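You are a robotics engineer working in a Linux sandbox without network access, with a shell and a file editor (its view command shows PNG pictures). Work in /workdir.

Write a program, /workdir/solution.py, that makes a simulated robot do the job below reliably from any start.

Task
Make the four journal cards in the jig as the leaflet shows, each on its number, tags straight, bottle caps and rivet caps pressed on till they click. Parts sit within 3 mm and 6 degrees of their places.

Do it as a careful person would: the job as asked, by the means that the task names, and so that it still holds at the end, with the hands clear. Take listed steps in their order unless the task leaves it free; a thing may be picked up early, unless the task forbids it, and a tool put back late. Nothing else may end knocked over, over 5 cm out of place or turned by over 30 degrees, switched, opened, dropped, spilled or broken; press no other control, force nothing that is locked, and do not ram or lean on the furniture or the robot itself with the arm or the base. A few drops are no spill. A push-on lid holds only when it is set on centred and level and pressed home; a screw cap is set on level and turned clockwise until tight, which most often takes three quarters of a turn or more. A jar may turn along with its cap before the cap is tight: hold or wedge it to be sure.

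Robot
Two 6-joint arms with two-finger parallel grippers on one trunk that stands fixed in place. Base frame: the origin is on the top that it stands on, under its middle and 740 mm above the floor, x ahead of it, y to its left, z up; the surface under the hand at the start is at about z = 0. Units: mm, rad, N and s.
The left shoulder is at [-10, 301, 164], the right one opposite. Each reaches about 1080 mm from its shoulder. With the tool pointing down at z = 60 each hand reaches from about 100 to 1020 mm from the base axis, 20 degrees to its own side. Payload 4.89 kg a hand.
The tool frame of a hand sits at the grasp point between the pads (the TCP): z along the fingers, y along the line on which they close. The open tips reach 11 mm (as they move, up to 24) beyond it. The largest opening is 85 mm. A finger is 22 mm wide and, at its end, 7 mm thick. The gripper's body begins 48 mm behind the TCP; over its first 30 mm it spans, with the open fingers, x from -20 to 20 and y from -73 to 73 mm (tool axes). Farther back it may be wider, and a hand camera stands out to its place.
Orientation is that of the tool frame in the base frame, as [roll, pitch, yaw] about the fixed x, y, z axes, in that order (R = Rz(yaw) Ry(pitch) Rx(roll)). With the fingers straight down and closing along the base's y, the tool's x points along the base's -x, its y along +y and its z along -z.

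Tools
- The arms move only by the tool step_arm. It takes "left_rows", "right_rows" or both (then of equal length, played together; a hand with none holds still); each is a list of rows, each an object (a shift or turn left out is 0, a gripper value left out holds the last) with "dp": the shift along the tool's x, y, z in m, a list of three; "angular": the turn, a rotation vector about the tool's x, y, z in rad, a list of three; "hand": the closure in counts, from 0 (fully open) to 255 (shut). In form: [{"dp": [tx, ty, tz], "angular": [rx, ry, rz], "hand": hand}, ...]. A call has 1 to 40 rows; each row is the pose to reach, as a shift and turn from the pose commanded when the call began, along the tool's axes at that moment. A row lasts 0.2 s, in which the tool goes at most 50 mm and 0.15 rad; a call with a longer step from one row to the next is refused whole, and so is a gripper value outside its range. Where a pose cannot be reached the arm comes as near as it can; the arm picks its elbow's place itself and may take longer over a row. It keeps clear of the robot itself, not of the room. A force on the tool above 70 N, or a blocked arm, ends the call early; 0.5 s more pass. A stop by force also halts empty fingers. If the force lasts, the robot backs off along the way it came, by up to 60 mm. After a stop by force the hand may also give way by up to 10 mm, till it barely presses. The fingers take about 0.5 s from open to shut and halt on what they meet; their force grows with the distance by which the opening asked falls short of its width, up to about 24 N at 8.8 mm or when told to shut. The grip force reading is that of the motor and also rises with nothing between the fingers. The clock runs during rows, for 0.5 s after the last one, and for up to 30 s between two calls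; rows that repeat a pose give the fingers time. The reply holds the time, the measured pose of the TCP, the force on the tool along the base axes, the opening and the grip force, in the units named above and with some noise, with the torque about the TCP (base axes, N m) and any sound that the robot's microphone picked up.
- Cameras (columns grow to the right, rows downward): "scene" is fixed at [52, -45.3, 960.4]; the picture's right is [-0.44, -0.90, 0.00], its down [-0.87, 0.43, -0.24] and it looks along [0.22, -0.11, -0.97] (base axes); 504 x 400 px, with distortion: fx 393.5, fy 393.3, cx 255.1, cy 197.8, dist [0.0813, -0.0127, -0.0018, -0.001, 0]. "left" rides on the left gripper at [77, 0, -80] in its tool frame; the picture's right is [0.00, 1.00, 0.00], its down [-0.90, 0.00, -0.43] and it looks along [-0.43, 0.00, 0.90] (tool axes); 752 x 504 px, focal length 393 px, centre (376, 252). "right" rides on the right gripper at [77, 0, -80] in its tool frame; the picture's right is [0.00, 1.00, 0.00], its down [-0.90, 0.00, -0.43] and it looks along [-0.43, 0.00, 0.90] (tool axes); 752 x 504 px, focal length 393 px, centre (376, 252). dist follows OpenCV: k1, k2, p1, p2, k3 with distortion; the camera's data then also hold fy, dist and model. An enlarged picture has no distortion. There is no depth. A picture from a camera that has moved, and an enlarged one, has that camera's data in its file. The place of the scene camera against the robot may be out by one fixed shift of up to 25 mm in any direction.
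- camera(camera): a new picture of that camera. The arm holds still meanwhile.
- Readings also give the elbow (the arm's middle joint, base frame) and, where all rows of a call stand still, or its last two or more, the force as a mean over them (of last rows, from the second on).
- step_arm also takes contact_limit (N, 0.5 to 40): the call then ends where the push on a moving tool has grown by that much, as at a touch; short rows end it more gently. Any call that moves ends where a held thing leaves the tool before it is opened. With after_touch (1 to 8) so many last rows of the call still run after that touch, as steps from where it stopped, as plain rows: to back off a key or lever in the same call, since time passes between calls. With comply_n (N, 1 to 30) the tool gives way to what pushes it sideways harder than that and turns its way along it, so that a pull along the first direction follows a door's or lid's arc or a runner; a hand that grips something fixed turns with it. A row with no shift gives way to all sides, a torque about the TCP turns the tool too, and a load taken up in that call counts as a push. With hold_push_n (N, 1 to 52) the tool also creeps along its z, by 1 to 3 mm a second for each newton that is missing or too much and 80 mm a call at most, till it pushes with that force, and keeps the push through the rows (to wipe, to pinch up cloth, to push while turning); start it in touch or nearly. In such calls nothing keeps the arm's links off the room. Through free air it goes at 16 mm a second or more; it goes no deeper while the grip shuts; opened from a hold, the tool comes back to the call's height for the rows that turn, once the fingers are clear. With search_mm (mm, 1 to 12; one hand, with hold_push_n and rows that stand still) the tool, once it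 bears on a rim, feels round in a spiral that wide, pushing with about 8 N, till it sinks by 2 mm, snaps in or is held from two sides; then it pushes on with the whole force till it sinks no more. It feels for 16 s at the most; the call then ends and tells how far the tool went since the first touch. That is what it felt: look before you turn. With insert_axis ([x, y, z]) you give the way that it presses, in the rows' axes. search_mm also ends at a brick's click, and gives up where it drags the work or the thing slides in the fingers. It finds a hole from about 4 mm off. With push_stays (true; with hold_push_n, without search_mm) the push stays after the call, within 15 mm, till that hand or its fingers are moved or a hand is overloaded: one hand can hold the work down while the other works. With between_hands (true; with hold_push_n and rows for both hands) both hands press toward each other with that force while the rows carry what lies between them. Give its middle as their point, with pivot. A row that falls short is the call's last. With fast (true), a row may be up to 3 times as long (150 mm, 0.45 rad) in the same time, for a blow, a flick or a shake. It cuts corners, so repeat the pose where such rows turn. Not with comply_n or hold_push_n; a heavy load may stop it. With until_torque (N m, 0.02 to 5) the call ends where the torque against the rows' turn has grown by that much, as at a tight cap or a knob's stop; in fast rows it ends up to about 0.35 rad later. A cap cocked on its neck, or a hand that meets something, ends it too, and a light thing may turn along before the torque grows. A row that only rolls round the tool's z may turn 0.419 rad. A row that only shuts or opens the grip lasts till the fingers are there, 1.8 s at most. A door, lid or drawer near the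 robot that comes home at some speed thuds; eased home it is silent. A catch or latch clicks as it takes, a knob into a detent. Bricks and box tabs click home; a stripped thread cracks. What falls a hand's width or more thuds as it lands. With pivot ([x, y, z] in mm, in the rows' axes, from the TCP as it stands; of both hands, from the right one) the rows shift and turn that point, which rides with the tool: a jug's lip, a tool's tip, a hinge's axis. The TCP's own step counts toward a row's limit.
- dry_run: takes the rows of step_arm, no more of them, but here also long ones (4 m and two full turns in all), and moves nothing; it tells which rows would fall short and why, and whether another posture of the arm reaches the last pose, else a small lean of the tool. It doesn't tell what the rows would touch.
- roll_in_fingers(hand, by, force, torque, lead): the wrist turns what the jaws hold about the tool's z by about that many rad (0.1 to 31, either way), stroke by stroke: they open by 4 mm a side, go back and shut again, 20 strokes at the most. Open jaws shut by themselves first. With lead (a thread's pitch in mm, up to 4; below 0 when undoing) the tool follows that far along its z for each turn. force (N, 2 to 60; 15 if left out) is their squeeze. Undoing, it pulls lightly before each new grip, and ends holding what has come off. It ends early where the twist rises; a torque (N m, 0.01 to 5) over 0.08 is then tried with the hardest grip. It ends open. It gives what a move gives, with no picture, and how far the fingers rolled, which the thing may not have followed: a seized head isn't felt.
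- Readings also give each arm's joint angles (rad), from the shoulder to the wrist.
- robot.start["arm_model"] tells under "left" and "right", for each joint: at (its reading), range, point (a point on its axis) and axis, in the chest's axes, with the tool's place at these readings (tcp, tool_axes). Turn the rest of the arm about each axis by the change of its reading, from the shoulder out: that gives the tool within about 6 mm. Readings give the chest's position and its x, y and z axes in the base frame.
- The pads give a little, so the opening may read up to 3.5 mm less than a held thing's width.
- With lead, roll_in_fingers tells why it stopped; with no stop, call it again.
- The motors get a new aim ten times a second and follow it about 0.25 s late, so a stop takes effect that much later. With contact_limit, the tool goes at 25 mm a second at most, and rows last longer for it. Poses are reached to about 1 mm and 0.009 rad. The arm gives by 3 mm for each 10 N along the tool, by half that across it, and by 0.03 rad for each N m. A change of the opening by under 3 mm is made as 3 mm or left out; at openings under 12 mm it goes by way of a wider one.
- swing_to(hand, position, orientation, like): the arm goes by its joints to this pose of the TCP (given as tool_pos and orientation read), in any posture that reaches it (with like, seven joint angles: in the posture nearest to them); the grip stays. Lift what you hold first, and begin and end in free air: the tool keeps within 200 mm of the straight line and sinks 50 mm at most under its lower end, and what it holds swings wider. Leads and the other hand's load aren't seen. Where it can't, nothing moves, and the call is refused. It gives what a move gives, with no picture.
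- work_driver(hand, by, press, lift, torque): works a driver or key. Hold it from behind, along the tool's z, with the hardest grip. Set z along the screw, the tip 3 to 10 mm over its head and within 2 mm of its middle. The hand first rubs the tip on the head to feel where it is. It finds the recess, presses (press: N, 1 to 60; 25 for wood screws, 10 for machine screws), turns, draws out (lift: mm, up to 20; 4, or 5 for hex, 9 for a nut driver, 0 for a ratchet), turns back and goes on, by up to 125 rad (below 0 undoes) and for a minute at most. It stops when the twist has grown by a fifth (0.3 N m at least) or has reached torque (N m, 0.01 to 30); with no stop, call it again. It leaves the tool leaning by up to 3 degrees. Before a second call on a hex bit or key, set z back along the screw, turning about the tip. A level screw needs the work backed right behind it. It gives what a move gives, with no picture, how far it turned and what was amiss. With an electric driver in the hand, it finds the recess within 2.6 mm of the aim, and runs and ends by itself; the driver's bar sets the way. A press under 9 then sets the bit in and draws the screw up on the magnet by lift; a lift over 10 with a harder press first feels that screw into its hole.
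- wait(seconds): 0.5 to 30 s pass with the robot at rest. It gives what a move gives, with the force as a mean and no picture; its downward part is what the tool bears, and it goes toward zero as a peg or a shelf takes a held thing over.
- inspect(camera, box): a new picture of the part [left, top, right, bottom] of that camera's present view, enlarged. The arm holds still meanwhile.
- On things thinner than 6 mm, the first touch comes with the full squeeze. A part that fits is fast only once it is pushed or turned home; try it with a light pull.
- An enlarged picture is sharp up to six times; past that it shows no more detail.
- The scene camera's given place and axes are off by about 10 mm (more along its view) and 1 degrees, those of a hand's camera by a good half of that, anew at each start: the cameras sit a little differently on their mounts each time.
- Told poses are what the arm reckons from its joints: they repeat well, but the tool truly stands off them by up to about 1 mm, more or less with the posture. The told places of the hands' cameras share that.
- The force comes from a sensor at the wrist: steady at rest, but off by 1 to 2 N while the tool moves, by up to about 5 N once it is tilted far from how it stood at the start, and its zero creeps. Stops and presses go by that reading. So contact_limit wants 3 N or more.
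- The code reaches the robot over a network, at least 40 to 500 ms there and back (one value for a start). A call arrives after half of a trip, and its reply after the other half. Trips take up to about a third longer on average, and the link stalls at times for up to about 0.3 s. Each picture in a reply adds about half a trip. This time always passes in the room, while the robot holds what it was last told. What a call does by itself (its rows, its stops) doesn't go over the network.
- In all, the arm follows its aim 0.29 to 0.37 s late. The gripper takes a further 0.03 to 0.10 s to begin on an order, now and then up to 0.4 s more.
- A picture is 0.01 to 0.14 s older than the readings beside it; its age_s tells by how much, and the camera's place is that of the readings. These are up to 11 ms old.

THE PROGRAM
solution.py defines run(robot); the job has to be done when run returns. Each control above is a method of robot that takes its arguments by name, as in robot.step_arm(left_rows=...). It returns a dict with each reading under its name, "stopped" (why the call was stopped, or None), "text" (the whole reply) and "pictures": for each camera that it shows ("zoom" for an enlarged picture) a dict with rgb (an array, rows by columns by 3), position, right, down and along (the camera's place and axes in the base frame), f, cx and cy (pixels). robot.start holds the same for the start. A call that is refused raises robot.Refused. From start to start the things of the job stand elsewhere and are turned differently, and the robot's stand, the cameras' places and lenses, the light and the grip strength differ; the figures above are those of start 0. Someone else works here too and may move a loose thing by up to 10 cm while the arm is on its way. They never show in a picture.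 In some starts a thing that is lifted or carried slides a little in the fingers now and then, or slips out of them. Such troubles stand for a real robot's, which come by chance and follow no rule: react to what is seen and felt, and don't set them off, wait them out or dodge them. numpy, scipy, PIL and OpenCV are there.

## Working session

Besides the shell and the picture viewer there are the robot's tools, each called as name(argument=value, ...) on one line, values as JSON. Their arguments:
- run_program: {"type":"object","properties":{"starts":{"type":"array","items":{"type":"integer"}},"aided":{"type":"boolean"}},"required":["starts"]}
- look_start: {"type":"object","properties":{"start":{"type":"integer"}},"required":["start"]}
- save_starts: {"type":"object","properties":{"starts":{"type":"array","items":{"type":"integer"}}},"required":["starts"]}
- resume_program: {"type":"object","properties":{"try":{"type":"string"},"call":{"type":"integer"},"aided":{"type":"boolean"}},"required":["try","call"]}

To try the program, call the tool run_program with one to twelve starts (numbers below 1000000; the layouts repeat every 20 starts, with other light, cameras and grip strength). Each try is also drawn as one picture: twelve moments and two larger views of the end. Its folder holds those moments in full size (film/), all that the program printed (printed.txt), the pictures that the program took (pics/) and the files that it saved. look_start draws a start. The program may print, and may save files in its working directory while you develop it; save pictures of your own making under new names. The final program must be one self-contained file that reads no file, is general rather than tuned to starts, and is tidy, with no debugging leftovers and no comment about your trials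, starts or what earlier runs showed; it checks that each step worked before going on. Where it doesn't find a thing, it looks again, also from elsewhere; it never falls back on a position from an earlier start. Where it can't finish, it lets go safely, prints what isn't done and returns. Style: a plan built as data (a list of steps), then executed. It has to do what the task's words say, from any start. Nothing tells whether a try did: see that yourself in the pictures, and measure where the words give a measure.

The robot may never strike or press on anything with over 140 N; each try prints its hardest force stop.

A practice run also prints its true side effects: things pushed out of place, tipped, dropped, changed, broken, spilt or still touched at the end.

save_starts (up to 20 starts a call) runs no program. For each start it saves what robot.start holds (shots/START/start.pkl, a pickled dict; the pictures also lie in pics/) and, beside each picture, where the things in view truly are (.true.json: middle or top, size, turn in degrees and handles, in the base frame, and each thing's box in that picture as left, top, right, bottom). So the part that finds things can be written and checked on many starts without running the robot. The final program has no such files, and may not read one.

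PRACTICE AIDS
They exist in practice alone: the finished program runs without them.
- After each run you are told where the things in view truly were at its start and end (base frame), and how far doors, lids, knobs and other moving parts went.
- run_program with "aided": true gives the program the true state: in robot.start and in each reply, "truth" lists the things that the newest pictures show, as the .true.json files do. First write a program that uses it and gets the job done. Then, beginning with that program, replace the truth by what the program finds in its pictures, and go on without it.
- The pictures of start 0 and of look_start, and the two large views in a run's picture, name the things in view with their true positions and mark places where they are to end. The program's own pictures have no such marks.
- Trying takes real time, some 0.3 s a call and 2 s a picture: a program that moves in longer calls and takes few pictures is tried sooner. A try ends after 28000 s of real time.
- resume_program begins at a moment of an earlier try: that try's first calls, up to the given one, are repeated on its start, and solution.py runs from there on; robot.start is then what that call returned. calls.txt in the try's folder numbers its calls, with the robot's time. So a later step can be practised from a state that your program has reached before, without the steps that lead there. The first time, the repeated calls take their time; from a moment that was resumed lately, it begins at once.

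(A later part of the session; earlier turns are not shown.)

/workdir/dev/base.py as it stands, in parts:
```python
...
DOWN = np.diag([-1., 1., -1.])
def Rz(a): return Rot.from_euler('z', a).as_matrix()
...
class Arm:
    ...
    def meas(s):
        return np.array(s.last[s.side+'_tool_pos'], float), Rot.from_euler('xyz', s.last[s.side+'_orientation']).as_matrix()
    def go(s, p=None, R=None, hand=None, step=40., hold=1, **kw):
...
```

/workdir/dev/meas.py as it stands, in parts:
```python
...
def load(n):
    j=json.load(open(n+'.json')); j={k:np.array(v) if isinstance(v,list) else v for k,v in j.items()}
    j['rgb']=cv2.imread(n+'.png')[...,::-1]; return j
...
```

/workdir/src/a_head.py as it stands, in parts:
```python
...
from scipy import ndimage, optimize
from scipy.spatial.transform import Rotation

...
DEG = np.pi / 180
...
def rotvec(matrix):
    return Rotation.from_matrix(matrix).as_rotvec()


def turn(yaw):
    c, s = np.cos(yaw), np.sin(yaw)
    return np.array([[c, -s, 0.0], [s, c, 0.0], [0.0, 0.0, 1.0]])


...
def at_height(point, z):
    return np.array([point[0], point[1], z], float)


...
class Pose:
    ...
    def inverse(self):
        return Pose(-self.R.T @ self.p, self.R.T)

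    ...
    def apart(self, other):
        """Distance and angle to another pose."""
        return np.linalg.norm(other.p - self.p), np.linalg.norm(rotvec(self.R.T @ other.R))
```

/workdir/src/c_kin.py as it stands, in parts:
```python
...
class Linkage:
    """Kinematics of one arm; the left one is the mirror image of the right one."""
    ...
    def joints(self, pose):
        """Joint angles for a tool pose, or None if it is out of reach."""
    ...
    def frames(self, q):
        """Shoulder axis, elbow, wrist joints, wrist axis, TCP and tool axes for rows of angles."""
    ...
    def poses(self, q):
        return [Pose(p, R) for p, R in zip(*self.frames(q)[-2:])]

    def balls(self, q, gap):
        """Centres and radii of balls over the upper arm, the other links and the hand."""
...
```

run_program(starts=[0,20], aided=true)

```text
start 0: the program ran to its end; ended at 96 s after 62 calls; force stops 0; side effects: none; picture: runs/011_start0/film.png
truly, at the start (base frame, mm): number eight card middle [284.0, 146.0, 23.0], turned -83.0 degrees; yellow daisy middle [316.0, -337.0, 19.0], turned -90.0 degrees; wish tag middle [353.0, 143.0, 19.0], turned -83.0 degrees; number five card middle [198.0, 136.0, 23.0], turned -83.0 degrees; white daisy middle [452.0, -337.0, 19.0], turned -90.0 degrees; wish tag middle [363.0, 54.0, 19.0], turned -83.0 degrees; number three card middle [297.0, 35.0, 23.0], turned -83.0 degrees; orange daisy middle [248.0, -337.0, 19.0], turned -90.0 degrees; wish tag middle [402.0, 149.0, 19.0], turned -83.0 degrees; number nine card middle [211.0, 25.0, 23.0], turned -83.0 degrees; pink daisy middle [384.0, -337.0, 19.0], turned -90.0 degrees; wish tag middle [413.0, 60.0, 19.0], turned -83.0 degrees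; navy bottle cap middle [248.0, -403.0, 19.0], turned -90.0 degrees; brass rivet cap middle [285.0, -440.0, 14.0], turned -152.0 degrees; navy bottle cap middle [316.0, -403.0, 19.0], turned -90.0 degrees; brass rivet cap middle [290.0, -507.0, 5.0], turned -166.0 degrees
truly, at the end (base frame, mm): number eight card middle [284.0, 146.0, 23.0], turned -83.0 degrees; yellow daisy middle [316.0, -337.0, 19.0], turned -90.0 degrees; wish tag middle [353.0, 143.0, 19.0], turned -83.0 degrees; number five card middle [198.0, 136.0, 23.0], turned -83.0 degrees; white daisy middle [452.0, -337.0, 19.0], turned -90.0 degrees; wish tag middle [363.0, 54.0, 19.0], turned -83.0 degrees; number three card middle [297.0, 35.0, 23.0], turned -83.0 degrees; orange daisy middle [248.0, -337.0, 19.0], turned -90.0 degrees; number nine card middle [211.0, 25.0, 23.0], turned -83.0 degrees; pink daisy middle [384.0, -337.0, 19.0], turned -90.0 degrees; navy bottle cap middle [248.0, -403.0, 19.0], turned -90.0 degrees; brass rivet cap middle [285.0, -440.0, 14.0], turned -152.0 degrees; navy bottle cap middle [316.0, -403.0, 19.0], turned -90.0 degrees; brass rivet cap middle [290.0, -507.0, 5.0], turned -166.0 degrees; navy bottle cap middle [384.0, -403.0, 19.0], turned -90.0 degrees; brass rivet cap middle [450.0, -227.0, 5.0], turned -6.0 degrees
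arrive [ 0.2 -0.2  0.3] [ 2.   -0.41 -1.8 ]
  hold [ 0.  -0.1  0.3] [-0.    1.59  0.2 ]
  hold [ 0.  -0.1  0.2] [-0.    1.59  0.2 ]
  hold [ 0.  -0.1  0.2] [-0.    1.59  0.2 ]
 down [-0.3 -0.4  0. ] [-0.    1.59  0.2 ]
  hold [-0.3 -0.4  0.1] [-0.    1.59  0.2 ]
   fix [-0.4 -0.4  0.1]
   fix [0.2 0.7 0.4]
 slow [-0.7 -0.1  0.3] [-0.    1.59  0.2 ]
   vs want [ 0.   0.7 -9.9]
arrive [-0.3 -0.4  0.2] [-2.    2.59  0.2 ]
  hold [-0.2 -0.5  0.2] [-0.    2.59  0.2 ]
  hold [-0.2 -0.5  0.2] [-0.    2.59  0.2 ]
  hold [-0.2 -0.5  0.2] [-0.    2.59  0.2 ]
 down [-0.2 -0.8  0.2] [-0.    2.59  0.2 ]
  hold [-0.2 -0.8  0.3] [-0.    2.59  0.2 ]
   fix [0.4 0.  0.2]
   fix [-0.3  0.6 -0.6]
 slow [-0.3 -0.1  0. ] [-0.    2.59  0.2 ]
   vs want [ -0.5   0.7 -10.5]
arrive [-0.8  0.1  0.2] [4.   1.59 0.21]
  hold [-0.5  0.1  0.7] [-0.    1.59  0.2 ]
  hold [-0.4  0.1  0.7] [-0.    1.59  0.2 ]
  hold [-0.5  0.1  0.7] [-0.    1.59  0.2 ]
 down [-0.6  0.3  0.4] [-0.    1.59  0.2 ]
  hold [-0.7  0.3  0.5] [-0.    1.59  0.2 ]
   fix [ 0.3 -0.3 -0.2]
   fix [ 0.3 -0.3 -0.2]
 slow [-0.1 -0.6  0.5] [-0.    1.59  0.2 ]
   vs want [ 0.3 -0.6 -9.8]
arrive [-0.3  0.1  0.4] [ 0.   -0.41  0.2 ]
  hold [-0.2  0.2  0.4] [-0.    1.59  0.2 ]
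  hold [-0.3  0.2  0.4] [-0.    1.59  0.2 ]
  hold [-0.3  0.1  0.4] [-0.    1.59  0.2 ]
 down [-0.1 -0.3  0.4] [-0.    1.59  0.2 ]
  hold [-0.1 -0.3  0.6] [-0.    1.59  0.2 ]
   fix [-0.1 -0.4 -0.6]
   fix [0.4 0.7 0.6]
 slow [ 0.1 -0.1  0.4] [-0.    1.59  0.2 ]
   vs want [ 0.3  0.6 -9.6]
arrive [-0.5  0.2 -0.3] [-4.   -0.59  0.2 ]
  hold [-0.3  0.  -0.3] [-0.    1.59  0.2 ]
  hold [-0.3  0.  -0.3] [-0.    1.59  0.2 ]
  hold [-0.3  0.  -0.3] [-0.    1.59  0.2 ]
 down [-0.2 -0.2  0. ] [-0.    1.59  0.2 ]
  hold [-0.3 -0.2  0.1] [-0.    1.59  0.2 ]
   fix [-0.3 -0.2  0.1]
   fix [1.2 0.4 0.3]
 slow [0.4 0.1 0.1] [-0.    1.59  0.2 ]
   vs want [  1.    0.5 -10.1]
arrive [-0.7  0.1  0.1] [3.   1.59 0.21]
  hold [-0.4  0.4  0. ] [-0.    1.59  0.2 ]
  hold [-0.4  0.4  0. ] [-0.    1.59  0.2 ]
  hold [-0.4  0.4  0. ] [-0.    1.59  0.2 ]
 down [-0.2  0.2  0.5] [-0.    1.59  0.2 ]
  hold [-0.2  0.2  0.5] [-0.    1.59  0.2 ]
   fix [-0.4  0.  -0.8]
   fix [ 0.2 -0.3  0.2]
 slow [-0.1 -0.2  0.3] [-0.    1.59  0.2 ]
   vs want [ 0.5 -0.4 -9.4]

start 20: the program ran to its end; ended at 96 s after 62 calls; force stops 0; side effects: none; picture: runs/011_start20/film.png
truly, at the start (base frame, mm): number eight card middle [284.0, 146.0, 23.0], turned -83.0 degrees; yellow daisy middle [316.0, -337.0, 19.0], turned -90.0 degrees; wish tag middle [353.0, 143.0, 19.0], turned -83.0 degrees; number five card middle [198.0, 136.0, 23.0], turned -83.0 degrees; white daisy middle [452.0, -337.0, 19.0], turned -90.0 degrees; wish tag middle [363.0, 54.0, 19.0], turned -83.0 degrees; number three card middle [297.0, 35.0, 23.0], turned -83.0 degrees; orange daisy middle [248.0, -337.0, 19.0], turned -90.0 degrees; wish tag middle [402.0, 149.0, 19.0], turned -83.0 degrees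; number nine card middle [211.0, 25.0, 23.0], turned -83.0 degrees; pink daisy middle [384.0, -337.0, 19.0], turned -90.0 degrees; wish tag middle [413.0, 60.0, 19.0], turned -83.0 degrees; navy bottle cap middle [248.0, -403.0, 19.0], turned -90.0 degrees; brass rivet cap middle [285.0, -440.0, 14.0], turned -152.0 degrees; navy bottle cap middle [316.0, -403.0, 19.0], turned -90.0 degrees; brass rivet cap middle [290.0, -507.0, 5.0], turned -166.0 degrees
truly, at the end (base frame, mm): number eight card middle [284.0, 146.0, 23.0], turned -83.0 degrees; yellow daisy middle [316.0, -337.0, 19.0], turned -90.0 degrees; number five card middle [198.0, 136.0, 23.0], turned -83.0 degrees; white daisy middle [452.0, -337.0, 19.0], turned -90.0 degrees; wish tag middle [363.0, 54.0, 19.0], turned -83.0 degrees; number three card middle [297.0, 35.0, 23.0], turned -83.0 degrees; orange daisy middle [248.0, -337.0, 19.0], turned -90.0 degrees; number nine card middle [211.0, 25.0, 23.0], turned -83.0 degrees; pink daisy middle [384.0, -337.0, 19.0], turned -90.0 degrees; navy bottle cap middle [248.0, -403.0, 19.0], turned -90.0 degrees; brass rivet cap middle [285.0, -440.0, 14.0], turned -152.0 degrees; navy bottle cap middle [316.0, -403.0, 19.0], turned -90.0 degrees; brass rivet cap middle [290.0, -507.0, 5.0], turned -166.0 degrees; navy bottle cap middle [384.0, -403.0, 19.0], turned -90.0 degrees; brass rivet cap middle [450.0, -227.0, 5.0], turned -6.0 degrees; navy bottle cap middle [452.0, -403.0, 19.0], turned -90.0 degrees
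arrive [-0.5 -0.1 -0.5] [-2.   -1.59 -1.79]
  hold [-0.3  0.  -0.3] [-0.   -1.59 -1.8 ]
  hold [-0.3  0.  -0.3] [-0.   -1.59 -1.8 ]
  hold [-0.3  0.  -0.3] [-0.   -1.59 -1.8 ]
 down [ 0.1 -0.2 -0.6] [-0.   -1.59 -1.8 ]
  hold [ 0.  -0.1 -0.5] [-0.   -1.59 -1.8 ]
   fix [ 0.  -0.1 -0.6]
   fix [-0.1  0.8  0.4]
 slow [-0.2  0.5  0. ] [-0.   -1.59 -1.8 ]
   vs want [-0.2  0.7 -8.9]
arrive [ 0.   0.  -0.3] [-4.   0.6 -1.8]
  hold [ 0.   0.  -0.4] [-0.   -1.59 -1.8 ]
  hold [ 0.   0.  -0.4] [-0.   -1.59 -1.8 ]
  hold [ 0.   0.  -0.4] [-0.   -1.59 -1.8 ]
 down [ 0.1  0.5 -0.1] [-0.   -1.59 -1.8 ]
  hold [0.2 0.6 0. ] [-0.   -1.59 -1.8 ]
   fix [ 0.1 -0.3  0.1]
   fix [ 0.1 -0.2  0.1]
 slow [ 0.1  0.  -0.2] [-0.   -1.59 -1.8 ]
   vs want [ -0.2  -0.3 -10.3]
arrive [-0.4  0.3 -0.8] [ 2.   -1.59 -1.8 ]
  hold [-0.1  0.4 -0.6] [-0.   -1.59 -1.8 ]
  hold [-0.1  0.4 -0.6] [-0.   -1.59 -1.8 ]
  hold [-0.1  0.4 -0.6] [-0.   -1.59 -1.8 ]
 down [-0.4  0.4 -0.2] [-0.   -1.59 -1.8 ]
  hold [-0.4  0.4 -0.1] [-0.   -1.59 -1.8 ]
   fix [ 0.8  0.  -0.1]
   fix [-0.4 -0.6 -0.2]
 slow [-0.1 -0.2 -0.2] [-0.   -1.59 -1.8 ]
   vs want [ -0.5  -0.6 -10. ]
arrive [ 0.5  0.5 -0.7] [ 0.   -3.59  0.2 ]
  hold [ 0.3  0.5 -0.5] [-0.   -1.59 -1.8 ]
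  hold [ 0.3  0.5 -0.5] [-0.   -1.59 -1.8 ]
  hold [ 0.3  0.5 -0.5] [-0.   -1.59 -1.8 ]
 down [ 0.3  0.1 -0.7] [-0.   -1.59 -1.8 ]
  hold [ 0.2  0.1 -0.8] [-0.   -1.59 -1.8 ]
   fix [0.2 0.3 0.3]
   fix [ 0.1 -0.7  0.2]
 slow [ 0.3  0.  -0.4] [-0.   -1.59 -1.8 ]
   vs want [-0.1 -0.4 -9.9]
arrive [-0.3 -0.1 -0.9] [-5.   -1.59 -1.79]
  hold [ 0.1  0.3 -0.7] [-0.   -1.59 -1.8 ]
  hold [ 0.1  0.3 -0.8] [-0.   -1.59 -1.8 ]
  hold [ 0.1  0.3 -0.8] [-0.   -1.59 -1.8 ]
 down [0.1 0.3 0.3] [-0.   -1.59 -1.8 ]
  hold [0.1 0.3 0.3] [-0.   -1.59 -1.8 ]
   fix [ 0.1  0.4 -1. ]
   fix [ 0.1 -0.6  0.1]
 slow [ 0.2 -0.2 -0.1] [-0.   -1.59 -1.8 ]
   vs want [ 0.  -0.9 -9.4]
arrive [-0.3 -0.2 -0.7] [ 4.  -1.6 -1.8]
  hold [-0.1 -0.2 -0.7] [-0.   -1.59 -1.8 ]
  hold [-0.1 -0.2 -0.7] [-0.   -1.59 -1.8 ]
  hold [-0.1 -0.2 -0.7] [-0.   -1.59 -1.8 ]
 down [ 0.3 -0.2 -0.3] [-0.   -1.59 -1.8 ]
  hold [ 0.3 -0.1 -0.3] [-0.   -1.59 -1.8 ]
   fix [ 0.2 -0.1 -0.3]
   fix [ 0.2 -0.1 -0.3]
 slow [-0.3  0.7 -0.8] [-0.   -1.59 -1.8 ]
   vs want [ -0.8   0.9 -10.2]
```

```bash
cd /workdir; cat > dev/e8.py <<'E'
def run(robot):
    np.set_printoptions(precision=2, suppress=True, linewidth=200)
    L, R = Arm(robot, 'left'), Arm(robot, 'right')
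    R.go([200, -286, 560])
    L.go([400, -27, 300])
    Rm = Rz(-np.pi/2) @ DOWN
    p0 = np.array([290, -200, 70.])
    L.go(p0, Rm, hold=2)
    for ax in range(3):
        for k in range(12):
            L.go(p0 + np.eye(3)[ax]*0.25*k, hold=1)
            pic = robot.inspect(camera='left', box=[300, 200, 450, 300])['pictures']['zoom'] if ax == 0 else None
            print(L.p - p0, L.meas()[0] - p0, L.last['left_orientation'], L.last['left_joint angles'], pic and (pic['position'].tolist(), pic['right'].tolist(), pic['along'].tolist()))
E
cat dev/base.py dev/e8.py > solution.py
```

```text
(no output)
```

run_program(starts=[0], aided=true)

```text
start 0: the program ran to its end; ended at 53 s after 51 calls; force stops 0; side effects: none; picture: runs/012_start0/film.png
truly, at the start (base frame, mm): number eight card middle [284.0, 146.0, 23.0], turned -83.0 degrees; yellow daisy middle [316.0, -337.0, 19.0], turned -90.0 degrees; wish tag middle [353.0, 143.0, 19.0], turned -83.0 degrees; number five card middle [198.0, 136.0, 23.0], turned -83.0 degrees; white daisy middle [452.0, -337.0, 19.0], turned -90.0 degrees; wish tag middle [363.0, 54.0, 19.0], turned -83.0 degrees; number three card middle [297.0, 35.0, 23.0], turned -83.0 degrees; orange daisy middle [248.0, -337.0, 19.0], turned -90.0 degrees; wish tag middle [402.0, 149.0, 19.0], turned -83.0 degrees; number nine card middle [211.0, 25.0, 23.0], turned -83.0 degrees; pink daisy middle [384.0, -337.0, 19.0], turned -90.0 degrees; wish tag middle [413.0, 60.0, 19.0], turned -83.0 degrees; navy bottle cap middle [248.0, -403.0, 19.0], turned -90.0 degrees; brass rivet cap middle [285.0, -440.0, 14.0], turned -152.0 degrees; navy bottle cap middle [316.0, -403.0, 19.0], turned -90.0 degrees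; brass rivet cap middle [290.0, -507.0, 5.0], turned -166.0 degrees
truly, at the end (base frame, mm): number eight card middle [284.0, 146.0, 23.0], turned -83.0 degrees; yellow daisy middle [316.0, -337.0, 19.0], turned -90.0 degrees; wish tag middle [353.0, 143.0, 19.0], turned -83.0 degrees; number five card middle [198.0, 136.0, 23.0], turned -83.0 degrees; white daisy middle [452.0, -337.0, 19.0], turned -90.0 degrees; wish tag middle [363.0, 54.0, 19.0], turned -83.0 degrees; number three card middle [297.0, 35.0, 23.0], turned -83.0 degrees; orange daisy middle [248.0, -337.0, 19.0], turned -90.0 degrees; wish tag middle [402.0, 149.0, 19.0], turned -83.0 degrees; number nine card middle [211.0, 25.0, 23.0], turned -83.0 degrees; pink daisy middle [384.0, -337.0, 19.0], turned -90.0 degrees; navy bottle cap middle [248.0, -403.0, 19.0], turned -90.0 degrees; brass rivet cap middle [285.0, -440.0, 14.0], turned -152.0 degrees; navy bottle cap middle [316.0, -403.0, 19.0], turned -90.0 degrees; brass rivet cap middle [290.0, -507.0, 5.0], turned -166.0 degrees; navy bottle cap middle [384.0, -403.0, 19.0], turned -90.0 degrees
.567, -0.56] None
[0.   0.25 0.  ] [-0.9 -0.2  0. ] [-3.138, 0.003, 1.569] [1.011, 0.543, 0.0, 1.609, 2.155, 1.567, -0.562] None
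[0.  0.5 0. ] [-0.9 -0.2  0. ] [-3.138, 0.003, 1.569] [1.011, 0.543, 0.0, 1.609, 2.155, 1.567, -0.562] None
[0.   0.75 0.  ] [-0.9 -0.2  0. ] [-3.138, 0.003, 1.569] [1.011, 0.543, 0.0, 1.609, 2.155, 1.567, -0.562] None
[0. 1. 0.] [0.1 0.8 0.3] [-3.138, 0.003, 1.569] [1.009, 0.543, 0.0, 1.613, 2.155, 1.567, -0.562] None
[0.   1.25 0.  ] [0.  0.8 0.3] [-3.138, 0.003, 1.569] [1.009, 0.543, 0.0, 1.613, 2.155, 1.567, -0.562] None
[0.  1.5 0. ] [-1.1  1.2  0.1] [-3.138, 0.003, 1.569] [1.011, 0.541, 0.0, 1.614, 2.157, 1.567, -0.562] None
[0.   1.75 0.  ] [-1.1  1.2  0.1] [-3.138, 0.003, 1.569] [1.011, 0.541, 0.0, 1.614, 2.157, 1.567, -0.562] None
[0. 2. 0.] [-1.1  1.2  0.1] [-3.138, 0.003, 1.569] [1.011, 0.541, 0.0, 1.614, 2.157, 1.567, -0.562] None
[0.   2.25 0.  ] [-0.6  1.8  0.1] [-3.138, 0.003, 1.569] [1.009, 0.539, 0.0, 1.618, 2.157, 1.567, -0.564] None
[0.  2.5 0. ] [-0.7  1.8  0.1] [-3.138, 0.003, 1.569] [1.009, 0.539, 0.0, 1.616, 2.157, 1.567, -0.564] None
[0.   2.75 0.  ] [-0.7  1.8  0.1] [-3.138, 0.003, 1.569] [1.009, 0.539, 0.0, 1.616, 2.157, 1.567, -0.564] None
[0. 0. 0.] [-0.7 -0.5 -0.1] [-3.138, 0.003, 1.569] [1.011, 0.545, 0.0, 1.609, 2.155, 1.567, -0.56] None
[0.   0.   0.25] [-0.7 -0.5 -0.1] [-3.138, 0.003, 1.569] [1.011, 0.545, 0.0, 1.609, 2.155, 1.567, -0.56] None
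[0.  0.  0.5] [-0.7 -0.2  0.9] [-3.138, 0.003, 1.569] [1.011, 0.543, 0.0, 1.609, 2.152, 1.567, -0.56] None
[0.   0.   0.75] [-0.7 -0.2  0.9] [-3.138, 0.003, 1.569] [1.011, 0.543, 0.0, 1.609, 2.152, 1.567, -0.56] None
[0. 0. 1.] [-0.7 -0.2  0.9] [-3.138, 0.003, 1.569] [1.011, 0.543, 0.0, 1.609, 2.152, 1.567, -0.56] None
[0.   0.   1.25] [-0.7 -0.2  0.9] [-3.138, 0.003, 1.569] [1.011, 0.543, 0.0, 1.609, 2.152, 1.567, -0.56] None
[0.  0.  1.5] [-0.7 -0.2  0.9] [-3.138, 0.003, 1.569] [1.011, 0.543, 0.0, 1.609, 2.152, 1.567, -0.56] None
[0.   0.   1.75] [-0.5 -0.1  1.8] [-3.138, 0.003, 1.569] [1.011, 0.541, 0.0, 1.607, 2.15, 1.567, -0.56] None
[0. 0. 2.] [-0.5 -0.1  1.8] [-3.138, 0.003, 1.569] [1.011, 0.541, 0.0, 1.607, 2.15, 1.567, -0.56] None
[0.   0.   2.25] [-0.5 -0.1  1.8] [-3.138, 0.003, 1.569] [1.011, 0.541, 0.0, 1.607, 2.15, 1.567, -0.56] None
[0.  0.  2.5] [-0.5 -0.1  1.8] [-3.138, 0.003, 1.569] [1.011, 0.541, 0.0, 1.607, 2.15, 1.567, -0.56] None
[0.   0.   2.75] [-0.5 -0.1  1.8] [-3.138, 0.003, 1.569] [1.011, 0.541, 0.0, 1.607, 2.15, 1.567, -0.56] None
```

```bash
cd /workdir; cat runs/012_start0/printed.txt | cut -c1-260
```

```text
[0. 0. 0.] [-0.2 -0.2  0. ] [-3.138, 0.003, 1.569] [1.011, 0.545, 0.0, 1.609, 2.154, 1.567, -0.562] ([290.7, -123.5, 148.8], [1.0, -0.0028, -0.0023], [-0.0033, -0.4351, -0.9003])
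[0.25 0.   0.  ] [-0.2 -0.1  0. ] [-3.138, 0.003, 1.569] [1.011, 0.545, 0.0, 1.609, 2.154, 1.567, -0.562] ([290.7, -123.5, 148.8], [1.0, -0.0028, -0.0023], [-0.0033, -0.4351, -0.9003])
[0.5 0.  0. ] [-0.2 -0.2  0. ] [-3.138, 0.003, 1.569] [1.011, 0.545, 0.0, 1.609, 2.154, 1.567, -0.562] ([290.7, -123.5, 148.8], [1.0, -0.0028, -0.0023], [-0.0033, -0.4351, -0.9003])
[0.75 0.   0.  ] [-0.2 -0.1  0. ] [-3.138, 0.003, 1.569] [1.011, 0.545, 0.0, 1.609, 2.154, 1.567, -0.562] ([290.7, -123.5, 148.8], [1.0, -0.0028, -0.0023], [-0.0033, -0.4351, -0.9003])
[1. 0. 0.] [ 0.7 -0.6  0.1] [-3.138, 0.003, 1.569] [1.009, 0.545, 0.0, 1.607, 2.154, 1.567, -0.562] ([291.6, -123.7, 149.0], [1.0, -0.0028, -0.0023], [-0.0033, -0.4352, -0.9003])
[1.25 0.   0.  ] [ 0.7 -0.6  0.1] [-3.138, 0.003, 1.569] [1.009, 0.545, 0.0, 1.607, 2.154, 1.567, -0.562] ([291.6, -123.7, 149.0], [1.0, -0.0028, -0.0023], [-0.0033, -0.4352, -0.9003])
[1.5 0.  0. ] [1.1 0.2 0.2] [-3.138, 0.003, 1.569] [1.009, 0.545, 0.0, 1.609, 2.154, 1.567, -0.564] ([292.0, -122.9, 149.0], [1.0, -0.0028, -0.0023], [-0.0032, -0.4353, -0.9003])
[1.75 0.   0.  ] [1.1 0.2 0.1] [-3.138, 0.003, 1.569] [1.009, 0.545, 0.0, 1.609, 2.154, 1.567, -0.564] ([292.0, -122.9, 148.9], [1.0, -0.0028, -0.0023], [-0.0033, -0.4352, -0.9003])
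[2. 0. 0.] [1.1 0.2 0.2] [-3.138, 0.003, 1.569] [1.009, 0.545, 0.0, 1.609, 2.154, 1.567, -0.564] ([292.0, -122.9, 148.9], [1.0, -0.0028, -0.0023], [-0.0033, -0.4352, -0.9003])
[2.25 0.   0.  ] [ 1.5 -0.3  0. ] [-3.138, 0.003, 1.569] [1.007, 0.545, 0.0, 1.607, 2.154, 1.567, -0.564] ([292.6, -123.4, 149.1], [1.0, -0.0029, -0.0021], [-0.0032, -0.435, -0.9004])
[2.5 0.  0. ] [ 1.4 -0.3  0. ] [-3.138, 0.003, 1.569] [1.009, 0.545, 0.0, 1.607, 2.154, 1.567, -0.564] ([292.6, -123.4, 149.1], [1.0, -0.0029, -0.0021], [-0.0032, -0.435, -0.9004])
[2.75 0.   0.  ] [ 1.4 -0.3  0. ] [-3.138, 0.003, 1.569] [1.009, 0.545, 0.0, 1.607, 2.154, 1.567, -0.564] ([292.6, -123.4, 149.1], [1.0, -0.0029, -0.0021], [-0.0032, -0.435, -0.9004])
[0. 0. 0.] [-1.  -0.2  0. ] [-3.138, 0.003, 1.569] [1.011, 0.543, 0.0, 1.609, 2.155, 1.567, -0.56] None
[0.   0.25 0.  ] [-0.9 -0.2  0. ] [-3.138, 0.003, 1.569] [1.011, 0.543, 0.0, 1.609, 2.155, 1.567, -0.562] None
[0.  0.5 0. ] [-0.9 -0.2  0. ] [-3.138, 0.003, 1.569] [1.011, 0.543, 0.0, 1.609, 2.155, 1.567, -0.562] None
[0.   0.75 0.  ] [-0.9 -0.2  0. ] [-3.138, 0.003, 1.569] [1.011, 0.543, 0.0, 1.609, 2.155, 1.567, -0.562] None
[0. 1. 0.] [0.1 0.8 0.3] [-3.138, 0.003, 1.569] [1.009, 0.543, 0.0, 1.613, 2.155, 1.567, -0.562] None
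[0.   1.25 0.  ] [0.  0.8 0.3] [-3.138, 0.003, 1.569] [1.009, 0.543, 0.0, 1.613, 2.155, 1.567, -0.562] None
[0.  1.5 0. ] [-1.1  1.2  0.1] [-3.138, 0.003, 1.569] [1.011, 0.541, 0.0, 1.614, 2.157, 1.567, -0.562] None
[0.   1.75 0.  ] [-1.1  1.2  0.1] [-3.138, 0.003, 1.569] [1.011, 0.541, 0.0, 1.614, 2.157, 1.567, -0.562] None
[0. 2. 0.] [-1.1  1.2  0.1] [-3.138, 0.003, 1.569] [1.011, 0.541, 0.0, 1.614, 2.157, 1.567, -0.562] None
[0.   2.25 0.  ] [-0.6  1.8  0.1] [-3.138, 0.003, 1.569] [1.009, 0.539, 0.0, 1.618, 2.157, 1.567, -0.564] None
[0.  2.5 0. ] [-0.7  1.8  0.1] [-3.138, 0.003, 1.569] [1.009, 0.539, 0.0, 1.616, 2.157, 1.567, -0.564] None
[0.   2.75 0.  ] [-0.7  1.8  0.1] [-3.138, 0.003, 1.569] [1.009, 0.539, 0.0, 1.616, 2.157, 1.567, -0.564] None
[0. 0. 0.] [-0.7 -0.5 -0.1] [-3.138, 0.003, 1.569] [1.011, 0.545, 0.0, 1.609, 2.155, 1.567, -0.56] None
[0.   0.   0.25] [-0.7 -0.5 -0.1] [-3.138, 0.003, 1.569] [1.011, 0.545, 0.0, 1.609, 2.155, 1.567, -0.56] None
[0.  0.  0.5] [-0.7 -0.2  0.9] [-3.138, 0.003, 1.569] [1.011, 0.543, 0.0, 1.609, 2.152, 1.567, -0.56] None
[0.   0.   0.75] [-0.7 -0.2  0.9] [-3.138, 0.003, 1.569] [1.011, 0.543, 0.0, 1.609, 2.152, 1.567, -0.56] None
[0. 0. 1.] [-0.7 -0.2  0.9] [-3.138, 0.003, 1.569] [1.011, 0.543, 0.0, 1.609, 2.152, 1.567, -0.56] None
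[0.   0.   1.25] [-0.7 -0.2  0.9] [-3.138, 0.003, 1.569] [1.011, 0.543, 0.0, 1.609, 2.152, 1.567, -0.56] None
[0.  0.  1.5] [-0.7 -0.2  0.9] [-3.138, 0.003, 1.569] [1.011, 0.543, 0.0, 1.609, 2.152, 1.567, -0.56] None
[0.   0.   1.75] [-0.5 -0.1  1.8] [-3.138, 0.003, 1.569] [1.011, 0.541, 0.0, 1.607, 2.15, 1.567, -0.56] None
[0. 0. 2.] [-0.5 -0.1  1.8] [-3.138, 0.003, 1.569] [1.011, 0.541, 0.0, 1.607, 2.15, 1.567, -0.56] None
[0.   0.   2.25] [-0.5 -0.1  1.8] [-3.138, 0.003, 1.569] [1.011, 0.541, 0.0, 1.607, 2.15, 1.567, -0.56] None
[0.  0.  2.5] [-0.5 -0.1  1.8] [-3.138, 0.003, 1.569] [1.011, 0.541, 0.0, 1.607, 2.15, 1.567, -0.56] None
[0.   0.   2.75] [-0.5 -0.1  1.8] [-3.138, 0.003, 1.569] [1.011, 0.541, 0.0, 1.607, 2.15, 1.567, -0.56] None
```

```bash
cd /workdir; cat > src/b_kit.py <<'E'


# ---------------------------------------------------------------- the kit

def ring(radius, z, x=0.0, count=48):
    """Edge points (place, outward normal) round a level circle."""
    angles = np.arange(count) * 2 * np.pi / count
    out = np.stack([np.cos(angles), np.sin(angles), 0 * angles], axis=1)
    return np.hstack([radius * out + [x, 0, z], out])


def loop(corners, z, step):
    """Edge points along a level polygon whose corners run anticlockwise."""
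    points = []
    corners = np.array(corners, float)
    for one, two in zip(corners, np.roll(corners, -1, axis=0)):
        length = np.linalg.norm(two - one)
        count = max(1, round(length / step))
        along = (two - one) / length
        points += [[*(one + (k + 0.5) / count * (two - one)), z, along[1], -along[0], 0] for k in range(count)]
    return np.array(points)


def petals(z):
    """Edge points round a daisy's twelve petals."""
    t = np.linspace(-80, 80, 11) * DEG
    place = np.stack([14.2 + 4.8 * np.cos(t), 3.33 * np.sin(t), z + 0 * t], axis=1)
    out = np.stack([np.cos(t) / 4.8, np.sin(t) / 3.33, 0 * t], axis=1)
    out /= np.linalg.norm(out, axis=1, keepdims=True)
    return np.vstack([np.hstack([place @ turn(a).T, out @ turn(a).T]) for a in np.arange(12) * 30 * DEG])


@dataclass(eq=False)
class Kind:
    """The shape of a sort of thing; its frame sits in the middle of its foot."""
    name: str
    size: tuple
    marks: np.ndarray       # edges on its top
    rims: np.ndarray        # stacked outlines, of which the outermost one shows
    period: float           # the turn after which its edges look the same; 0 if round
    round: bool = False

    @property
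    def radius(self):
        return self.size[0] / 2 if self.round else np.hypot(*self.size[:2]) / 2

    @property
    def height(self):
        return self.size[2]


def slab(name, size, step=2.0, corners=None, marks=(), period=np.pi):
    x, y, z = size[0] / 2, size[1] / 2, size[2]
    corners = corners or [(x, y), (-x, y), (-x, -y), (x, -y)]
    top = loop(corners, z, step)
    return Kind(name, size, np.vstack([top, *marks]), np.array([top, loop(corners, 0, step)]), period)


def lathed(name, size, profile, marks):
    return Kind(name, size, marks, np.array([ring(r, z) for r, z in profile]), 0, True)


TAG_HOLE = -12.0
PLATE = slab('jig', (236, 180, 12), 4)
POCKET = slab('pocket', (70, 40, 8))
REST = slab('card rest', (208, 270, 9), 4)
BOARD = slab('daisy board', (160, 272, 9), 4)
CARD = slab('card', (88, 56, 3))
TAG = slab('tag', (38, 18, 3), 1, [(19, 9), (-15, 9), (-19, 5), (-19, -5), (-15, -9), (19, -9)],
           [ring(5, 3, TAG_HOLE, 24), ring(3, 3, TAG_HOLE, 16)], 2 * np.pi)
DAISY = Kind('daisy', (38, 38, 3), np.vstack([petals(3), ring(3, 3, count=16)]),
             np.array([petals(3), petals(0)]), 30 * DEG, True)
CAP = lathed('bottle cap', (29, 29, 8), [(14.2, 0), (12.8, 5.5), (12, 7), (10.5, 8)], ring(6.8, 8))
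RIVET = lathed('rivet cap', (13, 13, 10), [(6.5, 0), (6.5, 6.5), (6, 8), (5, 9.2), (3, 10)], np.empty((0, 6)))

POCKET_PLACES = [(-55, 46), (55, 46), (-55, -46), (55, -46)]
DAISY_POST, TAG_POST = (-20.0, 0.0), (11.0, -15.0)
POST_SIZE = (5, 5, 8)
GUIDE_HEIGHT = 13.0
LEAFLET_WIDTH, LEAFLET_LENGTH, LEAFLET_SLOPE = 420.0, 297.0, 57 * DEG

DIGITS = {
    3: '+#####+. #+..###. #....##+ ....+##+ ....###. ..####.. '
       '...+###. .....### .....### #....### #...+##+ ######+.',
    5: '+######. +######. +#...... ++...... +#...... +######. '
       '.....### .....### .....### #....### #...+##+ ######+.',
    8: '.+####+. +##..##+ ###..### ###..### +##..##+ .+####+. '
       '+##..##. ###..### ##+..+## ##+..### ###..### .#####+.',
    9: '.+####.. +##..##. ###..### ###..### ###..### ###..### '
       '.####### .....### .....### ++...##+ ++..+##. +####+..'}
DAISY_COLOURS = {'white': (1.0, 1.0, 1.0), 'yellow': (1.0, 0.85, 0.15),
                 'orange': (1.0, 0.47, 0.12), 'pink': (1.0, 0.48, 0.65)}


@dataclass(eq=False)
class Thing:
    kind: Kind
    pose: Pose
    label: object = None    # a card's or pocket's number, a daisy's colour

    def __str__(self):
        return self.kind.name if self.label is None else f'{self.kind.name} {self.label}'

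    @property
    def top(self):
        return self.pose @ [0, 0, self.kind.height]
E
cat > src/d_room.py <<'E'


# ---------------------------------------------------------------- obstacles

@dataclass
class Solid:
    """A box or upright cylinder; its pose sits in the middle of its foot."""
    pose: Pose
    size: tuple
    round: bool = False


def block(low, high):
    low, high = np.array(low, float), np.array(high, float)
    return Solid(Pose(at_height((low + high) / 2, low[2])), high - low)


def solids_of(thing):
    """The solids that a thing is made of."""
    pose, kind = thing.pose, thing.kind
    solids = [Solid(pose, kind.size, kind.round)]
    if kind is CARD:
        solids += [Solid(pose @ Pose.flat(*post, CARD.height), POST_SIZE, True) for post in (DAISY_POST, TAG_POST)]
    if kind is POCKET:
        for sx, sy in itertools.product((-1, 1), repeat=2):
            solids += [Solid(pose @ Pose.flat(sx * 40.4, sy * 30.3, 0), (15.8, 3.6, GUIDE_HEIGHT)),
                       Solid(pose @ Pose.flat(sx * 46.4, sy * 24.3, 0), (3.8, 15.6, GUIDE_HEIGHT))]
    return solids


class Obstacles:
    """Distances to a set of solids and balls."""

    def __init__(self, solids, balls):
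        self.half = np.array([s.size for s in solids], float) / 2
        self.axes = np.array([s.pose.R for s in solids])
        middles = np.array([s.pose @ [0, 0, s.size[2] / 2] for s in solids])
        self.origin = np.einsum('sj,sjk->sk', middles, self.axes)
        self.bend = self.half[:, 0] * [s.round for s in solids]
        self.balls = balls

    def distance(self, points):
        local = points @ self.axes.transpose(1, 0, 2).reshape(3, -1)
        beyond = np.abs(local.reshape(len(points), -1, 3) - self.origin) - self.half
        x, y, z = beyond[..., 0] + self.bend, beyond[..., 1] + self.bend, beyond[..., 2]
        flat = np.hypot(np.maximum(x, 0), np.maximum(y, 0)) + np.minimum(np.maximum(x, y), 0) - self.bend
        solid = np.hypot(np.maximum(flat, 0), np.maximum(z, 0)) + np.minimum(np.maximum(flat, z), 0)
        centres, radii = self.balls
        return np.minimum(solid.min(axis=1), (cdist(points, centres) - radii).min(axis=1))
E
python3 - <<'E'
import re
p='/workdir/src/a_head.py'; s=open(p).read()
s=s.replace("from scipy.spatial.transform import Rotation","from scipy.spatial.distance import cdist\nfrom scipy.spatial.transform import Rotation")
open(p,'w').write(s)
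E
cat > dev/t_kin.py <<'E'
import pickle,glob
exec(''.join(open(f).read() for f in sorted(glob.glob('src/[a-d]_*.py'))))
np.set_printoptions(precision=3,suppress=True,linewidth=200)
for i in (0,5,9,11):
    s=pickle.load(open(f'shots/{i}/start.pkl','rb'))
    for side in ('left','right'):
        L=Linkage(s['arm_model'][side],s['chest position'])
        P=Pose(np.array(s[side+'_tool_pos']),Rotation.from_euler('xyz',s[side+'_orientation']).as_matrix())
        q=L.joints(P); print(side,q,np.delete(s[side+'_joint angles'],2),L.poses(q)[0].apart(P),L.frames(q)[1],s[side+'_elbow'])
        pic=s['pictures'][side]; C=Pose(pic['position'],np.array([pic['right'],pic['down'],pic['along']]).T)
        d=(P@CAMERA_MOUNT).inverse()@C; print('   cam',d.p,rotvec(d.R))
print(L.limits)
E
python3 dev/t_kin.py
```

```text
left [0.529 0.401 1.157 1.558 1.571 0.53 ] [0.529 0.401 1.157 1.559 1.571 0.529] (np.float64(1.6077746776921858e-13), np.float64(1.7296445047587333e-16)) [[199.727 330.235 555.171]] [200.1, 330.0, 555.1]
   cam [-0.031  0.154  1.071] [-0.001 -0.004  0.001]
right [-0.177 -0.582  2.169  1.586  1.569 -0.176] [-0.176 -0.583  2.169  1.587  1.569 -0.176] (np.float64(8.038873388460929e-14), np.float64(5.3113070207963016e-17)) [[-168.831 -371.938  518.865]] [-169.2, -372.0, 518.9]
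   cam [ 0.081 -0.172  0.361] [-0.001 -0.003 -0.001]
left [0.683 0.343 1.161 1.503 1.571 0.683] [0.684 0.344 1.161 1.504 1.571 0.682] (np.float64(1.214175959108492e-13), np.float64(1.0574266509378465e-16)) [[166.3   324.316 564.247]] [165.9, 324.1, 564.1]
   cam [ 0.687 -0.117  0.942] [ 0.    -0.001  0.002]
right [-1.754 -0.664  2.08   1.415  1.571 -1.755] [-1.756 -0.665  2.08   1.415  1.571 -1.756] (np.float64(1.6077746776921858e-13), np.float64(9.889051054935357e-17)) [[ 114.45  -163.567  498.575]] [114.9, -163.0, 498.1]
   cam [0.17  0.051 0.357] [ 0.    -0.001  0.003]
left [0.527 0.399 1.142 1.541 1.57  0.528] [0.527 0.4   1.141 1.539 1.571 0.527] (np.float64(1.1418534512577734e-13), np.float64(2.293442046106225e-16)) [[199.153 331.047 555.673]] [198.9, 330.9, 556.1]
   cam [0.498 0.193 0.757] [-0.    -0.    -0.001]
right [-1.302 -0.522  2.092  1.569  1.568 -1.303] [-1.302 -0.522  2.091  1.567  1.569 -1.302] (np.float64(1.1368683772161603e-13), np.float64(1.213032814948304e-16)) [[  10.514 -213.897  532.481]] [10.2, -214.1, 531.9]
   cam [ 0.05  -0.013 -0.066] [ 0.    -0.    -0.001]
left [0.74  0.164 1.443 1.606 1.571 0.741] [0.74  0.164 1.442 1.606 1.571 0.74 ] (np.float64(8.038873388460929e-14), np.float64(1.4699943735235472e-16)) [[106.633 368.16  583.422]] [106.9, 368.1, 583.0]
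   cam [ 0.455 -0.434  0.679] [ 0.001 -0.     0.   ]
right [-0.525 -0.467  2.189  1.724  1.57  -0.527] [-0.525 -0.466  2.189  1.723  1.571 -0.527] (np.float64(2.842170943040401e-14), np.float64(1.3853626466687036e-16)) [[-101.714 -318.016  543.649]] [-102.0, -318.1, 544.0]
   cam [0.09  0.171 0.244] [0.002 0.    0.001]
[[-2.967  2.967]
 [-1.658  1.955]
 [ 0.035  2.862]
 [-1.152  4.765]
 [-2.967  2.967]
 [-3.054  3.054]]
```

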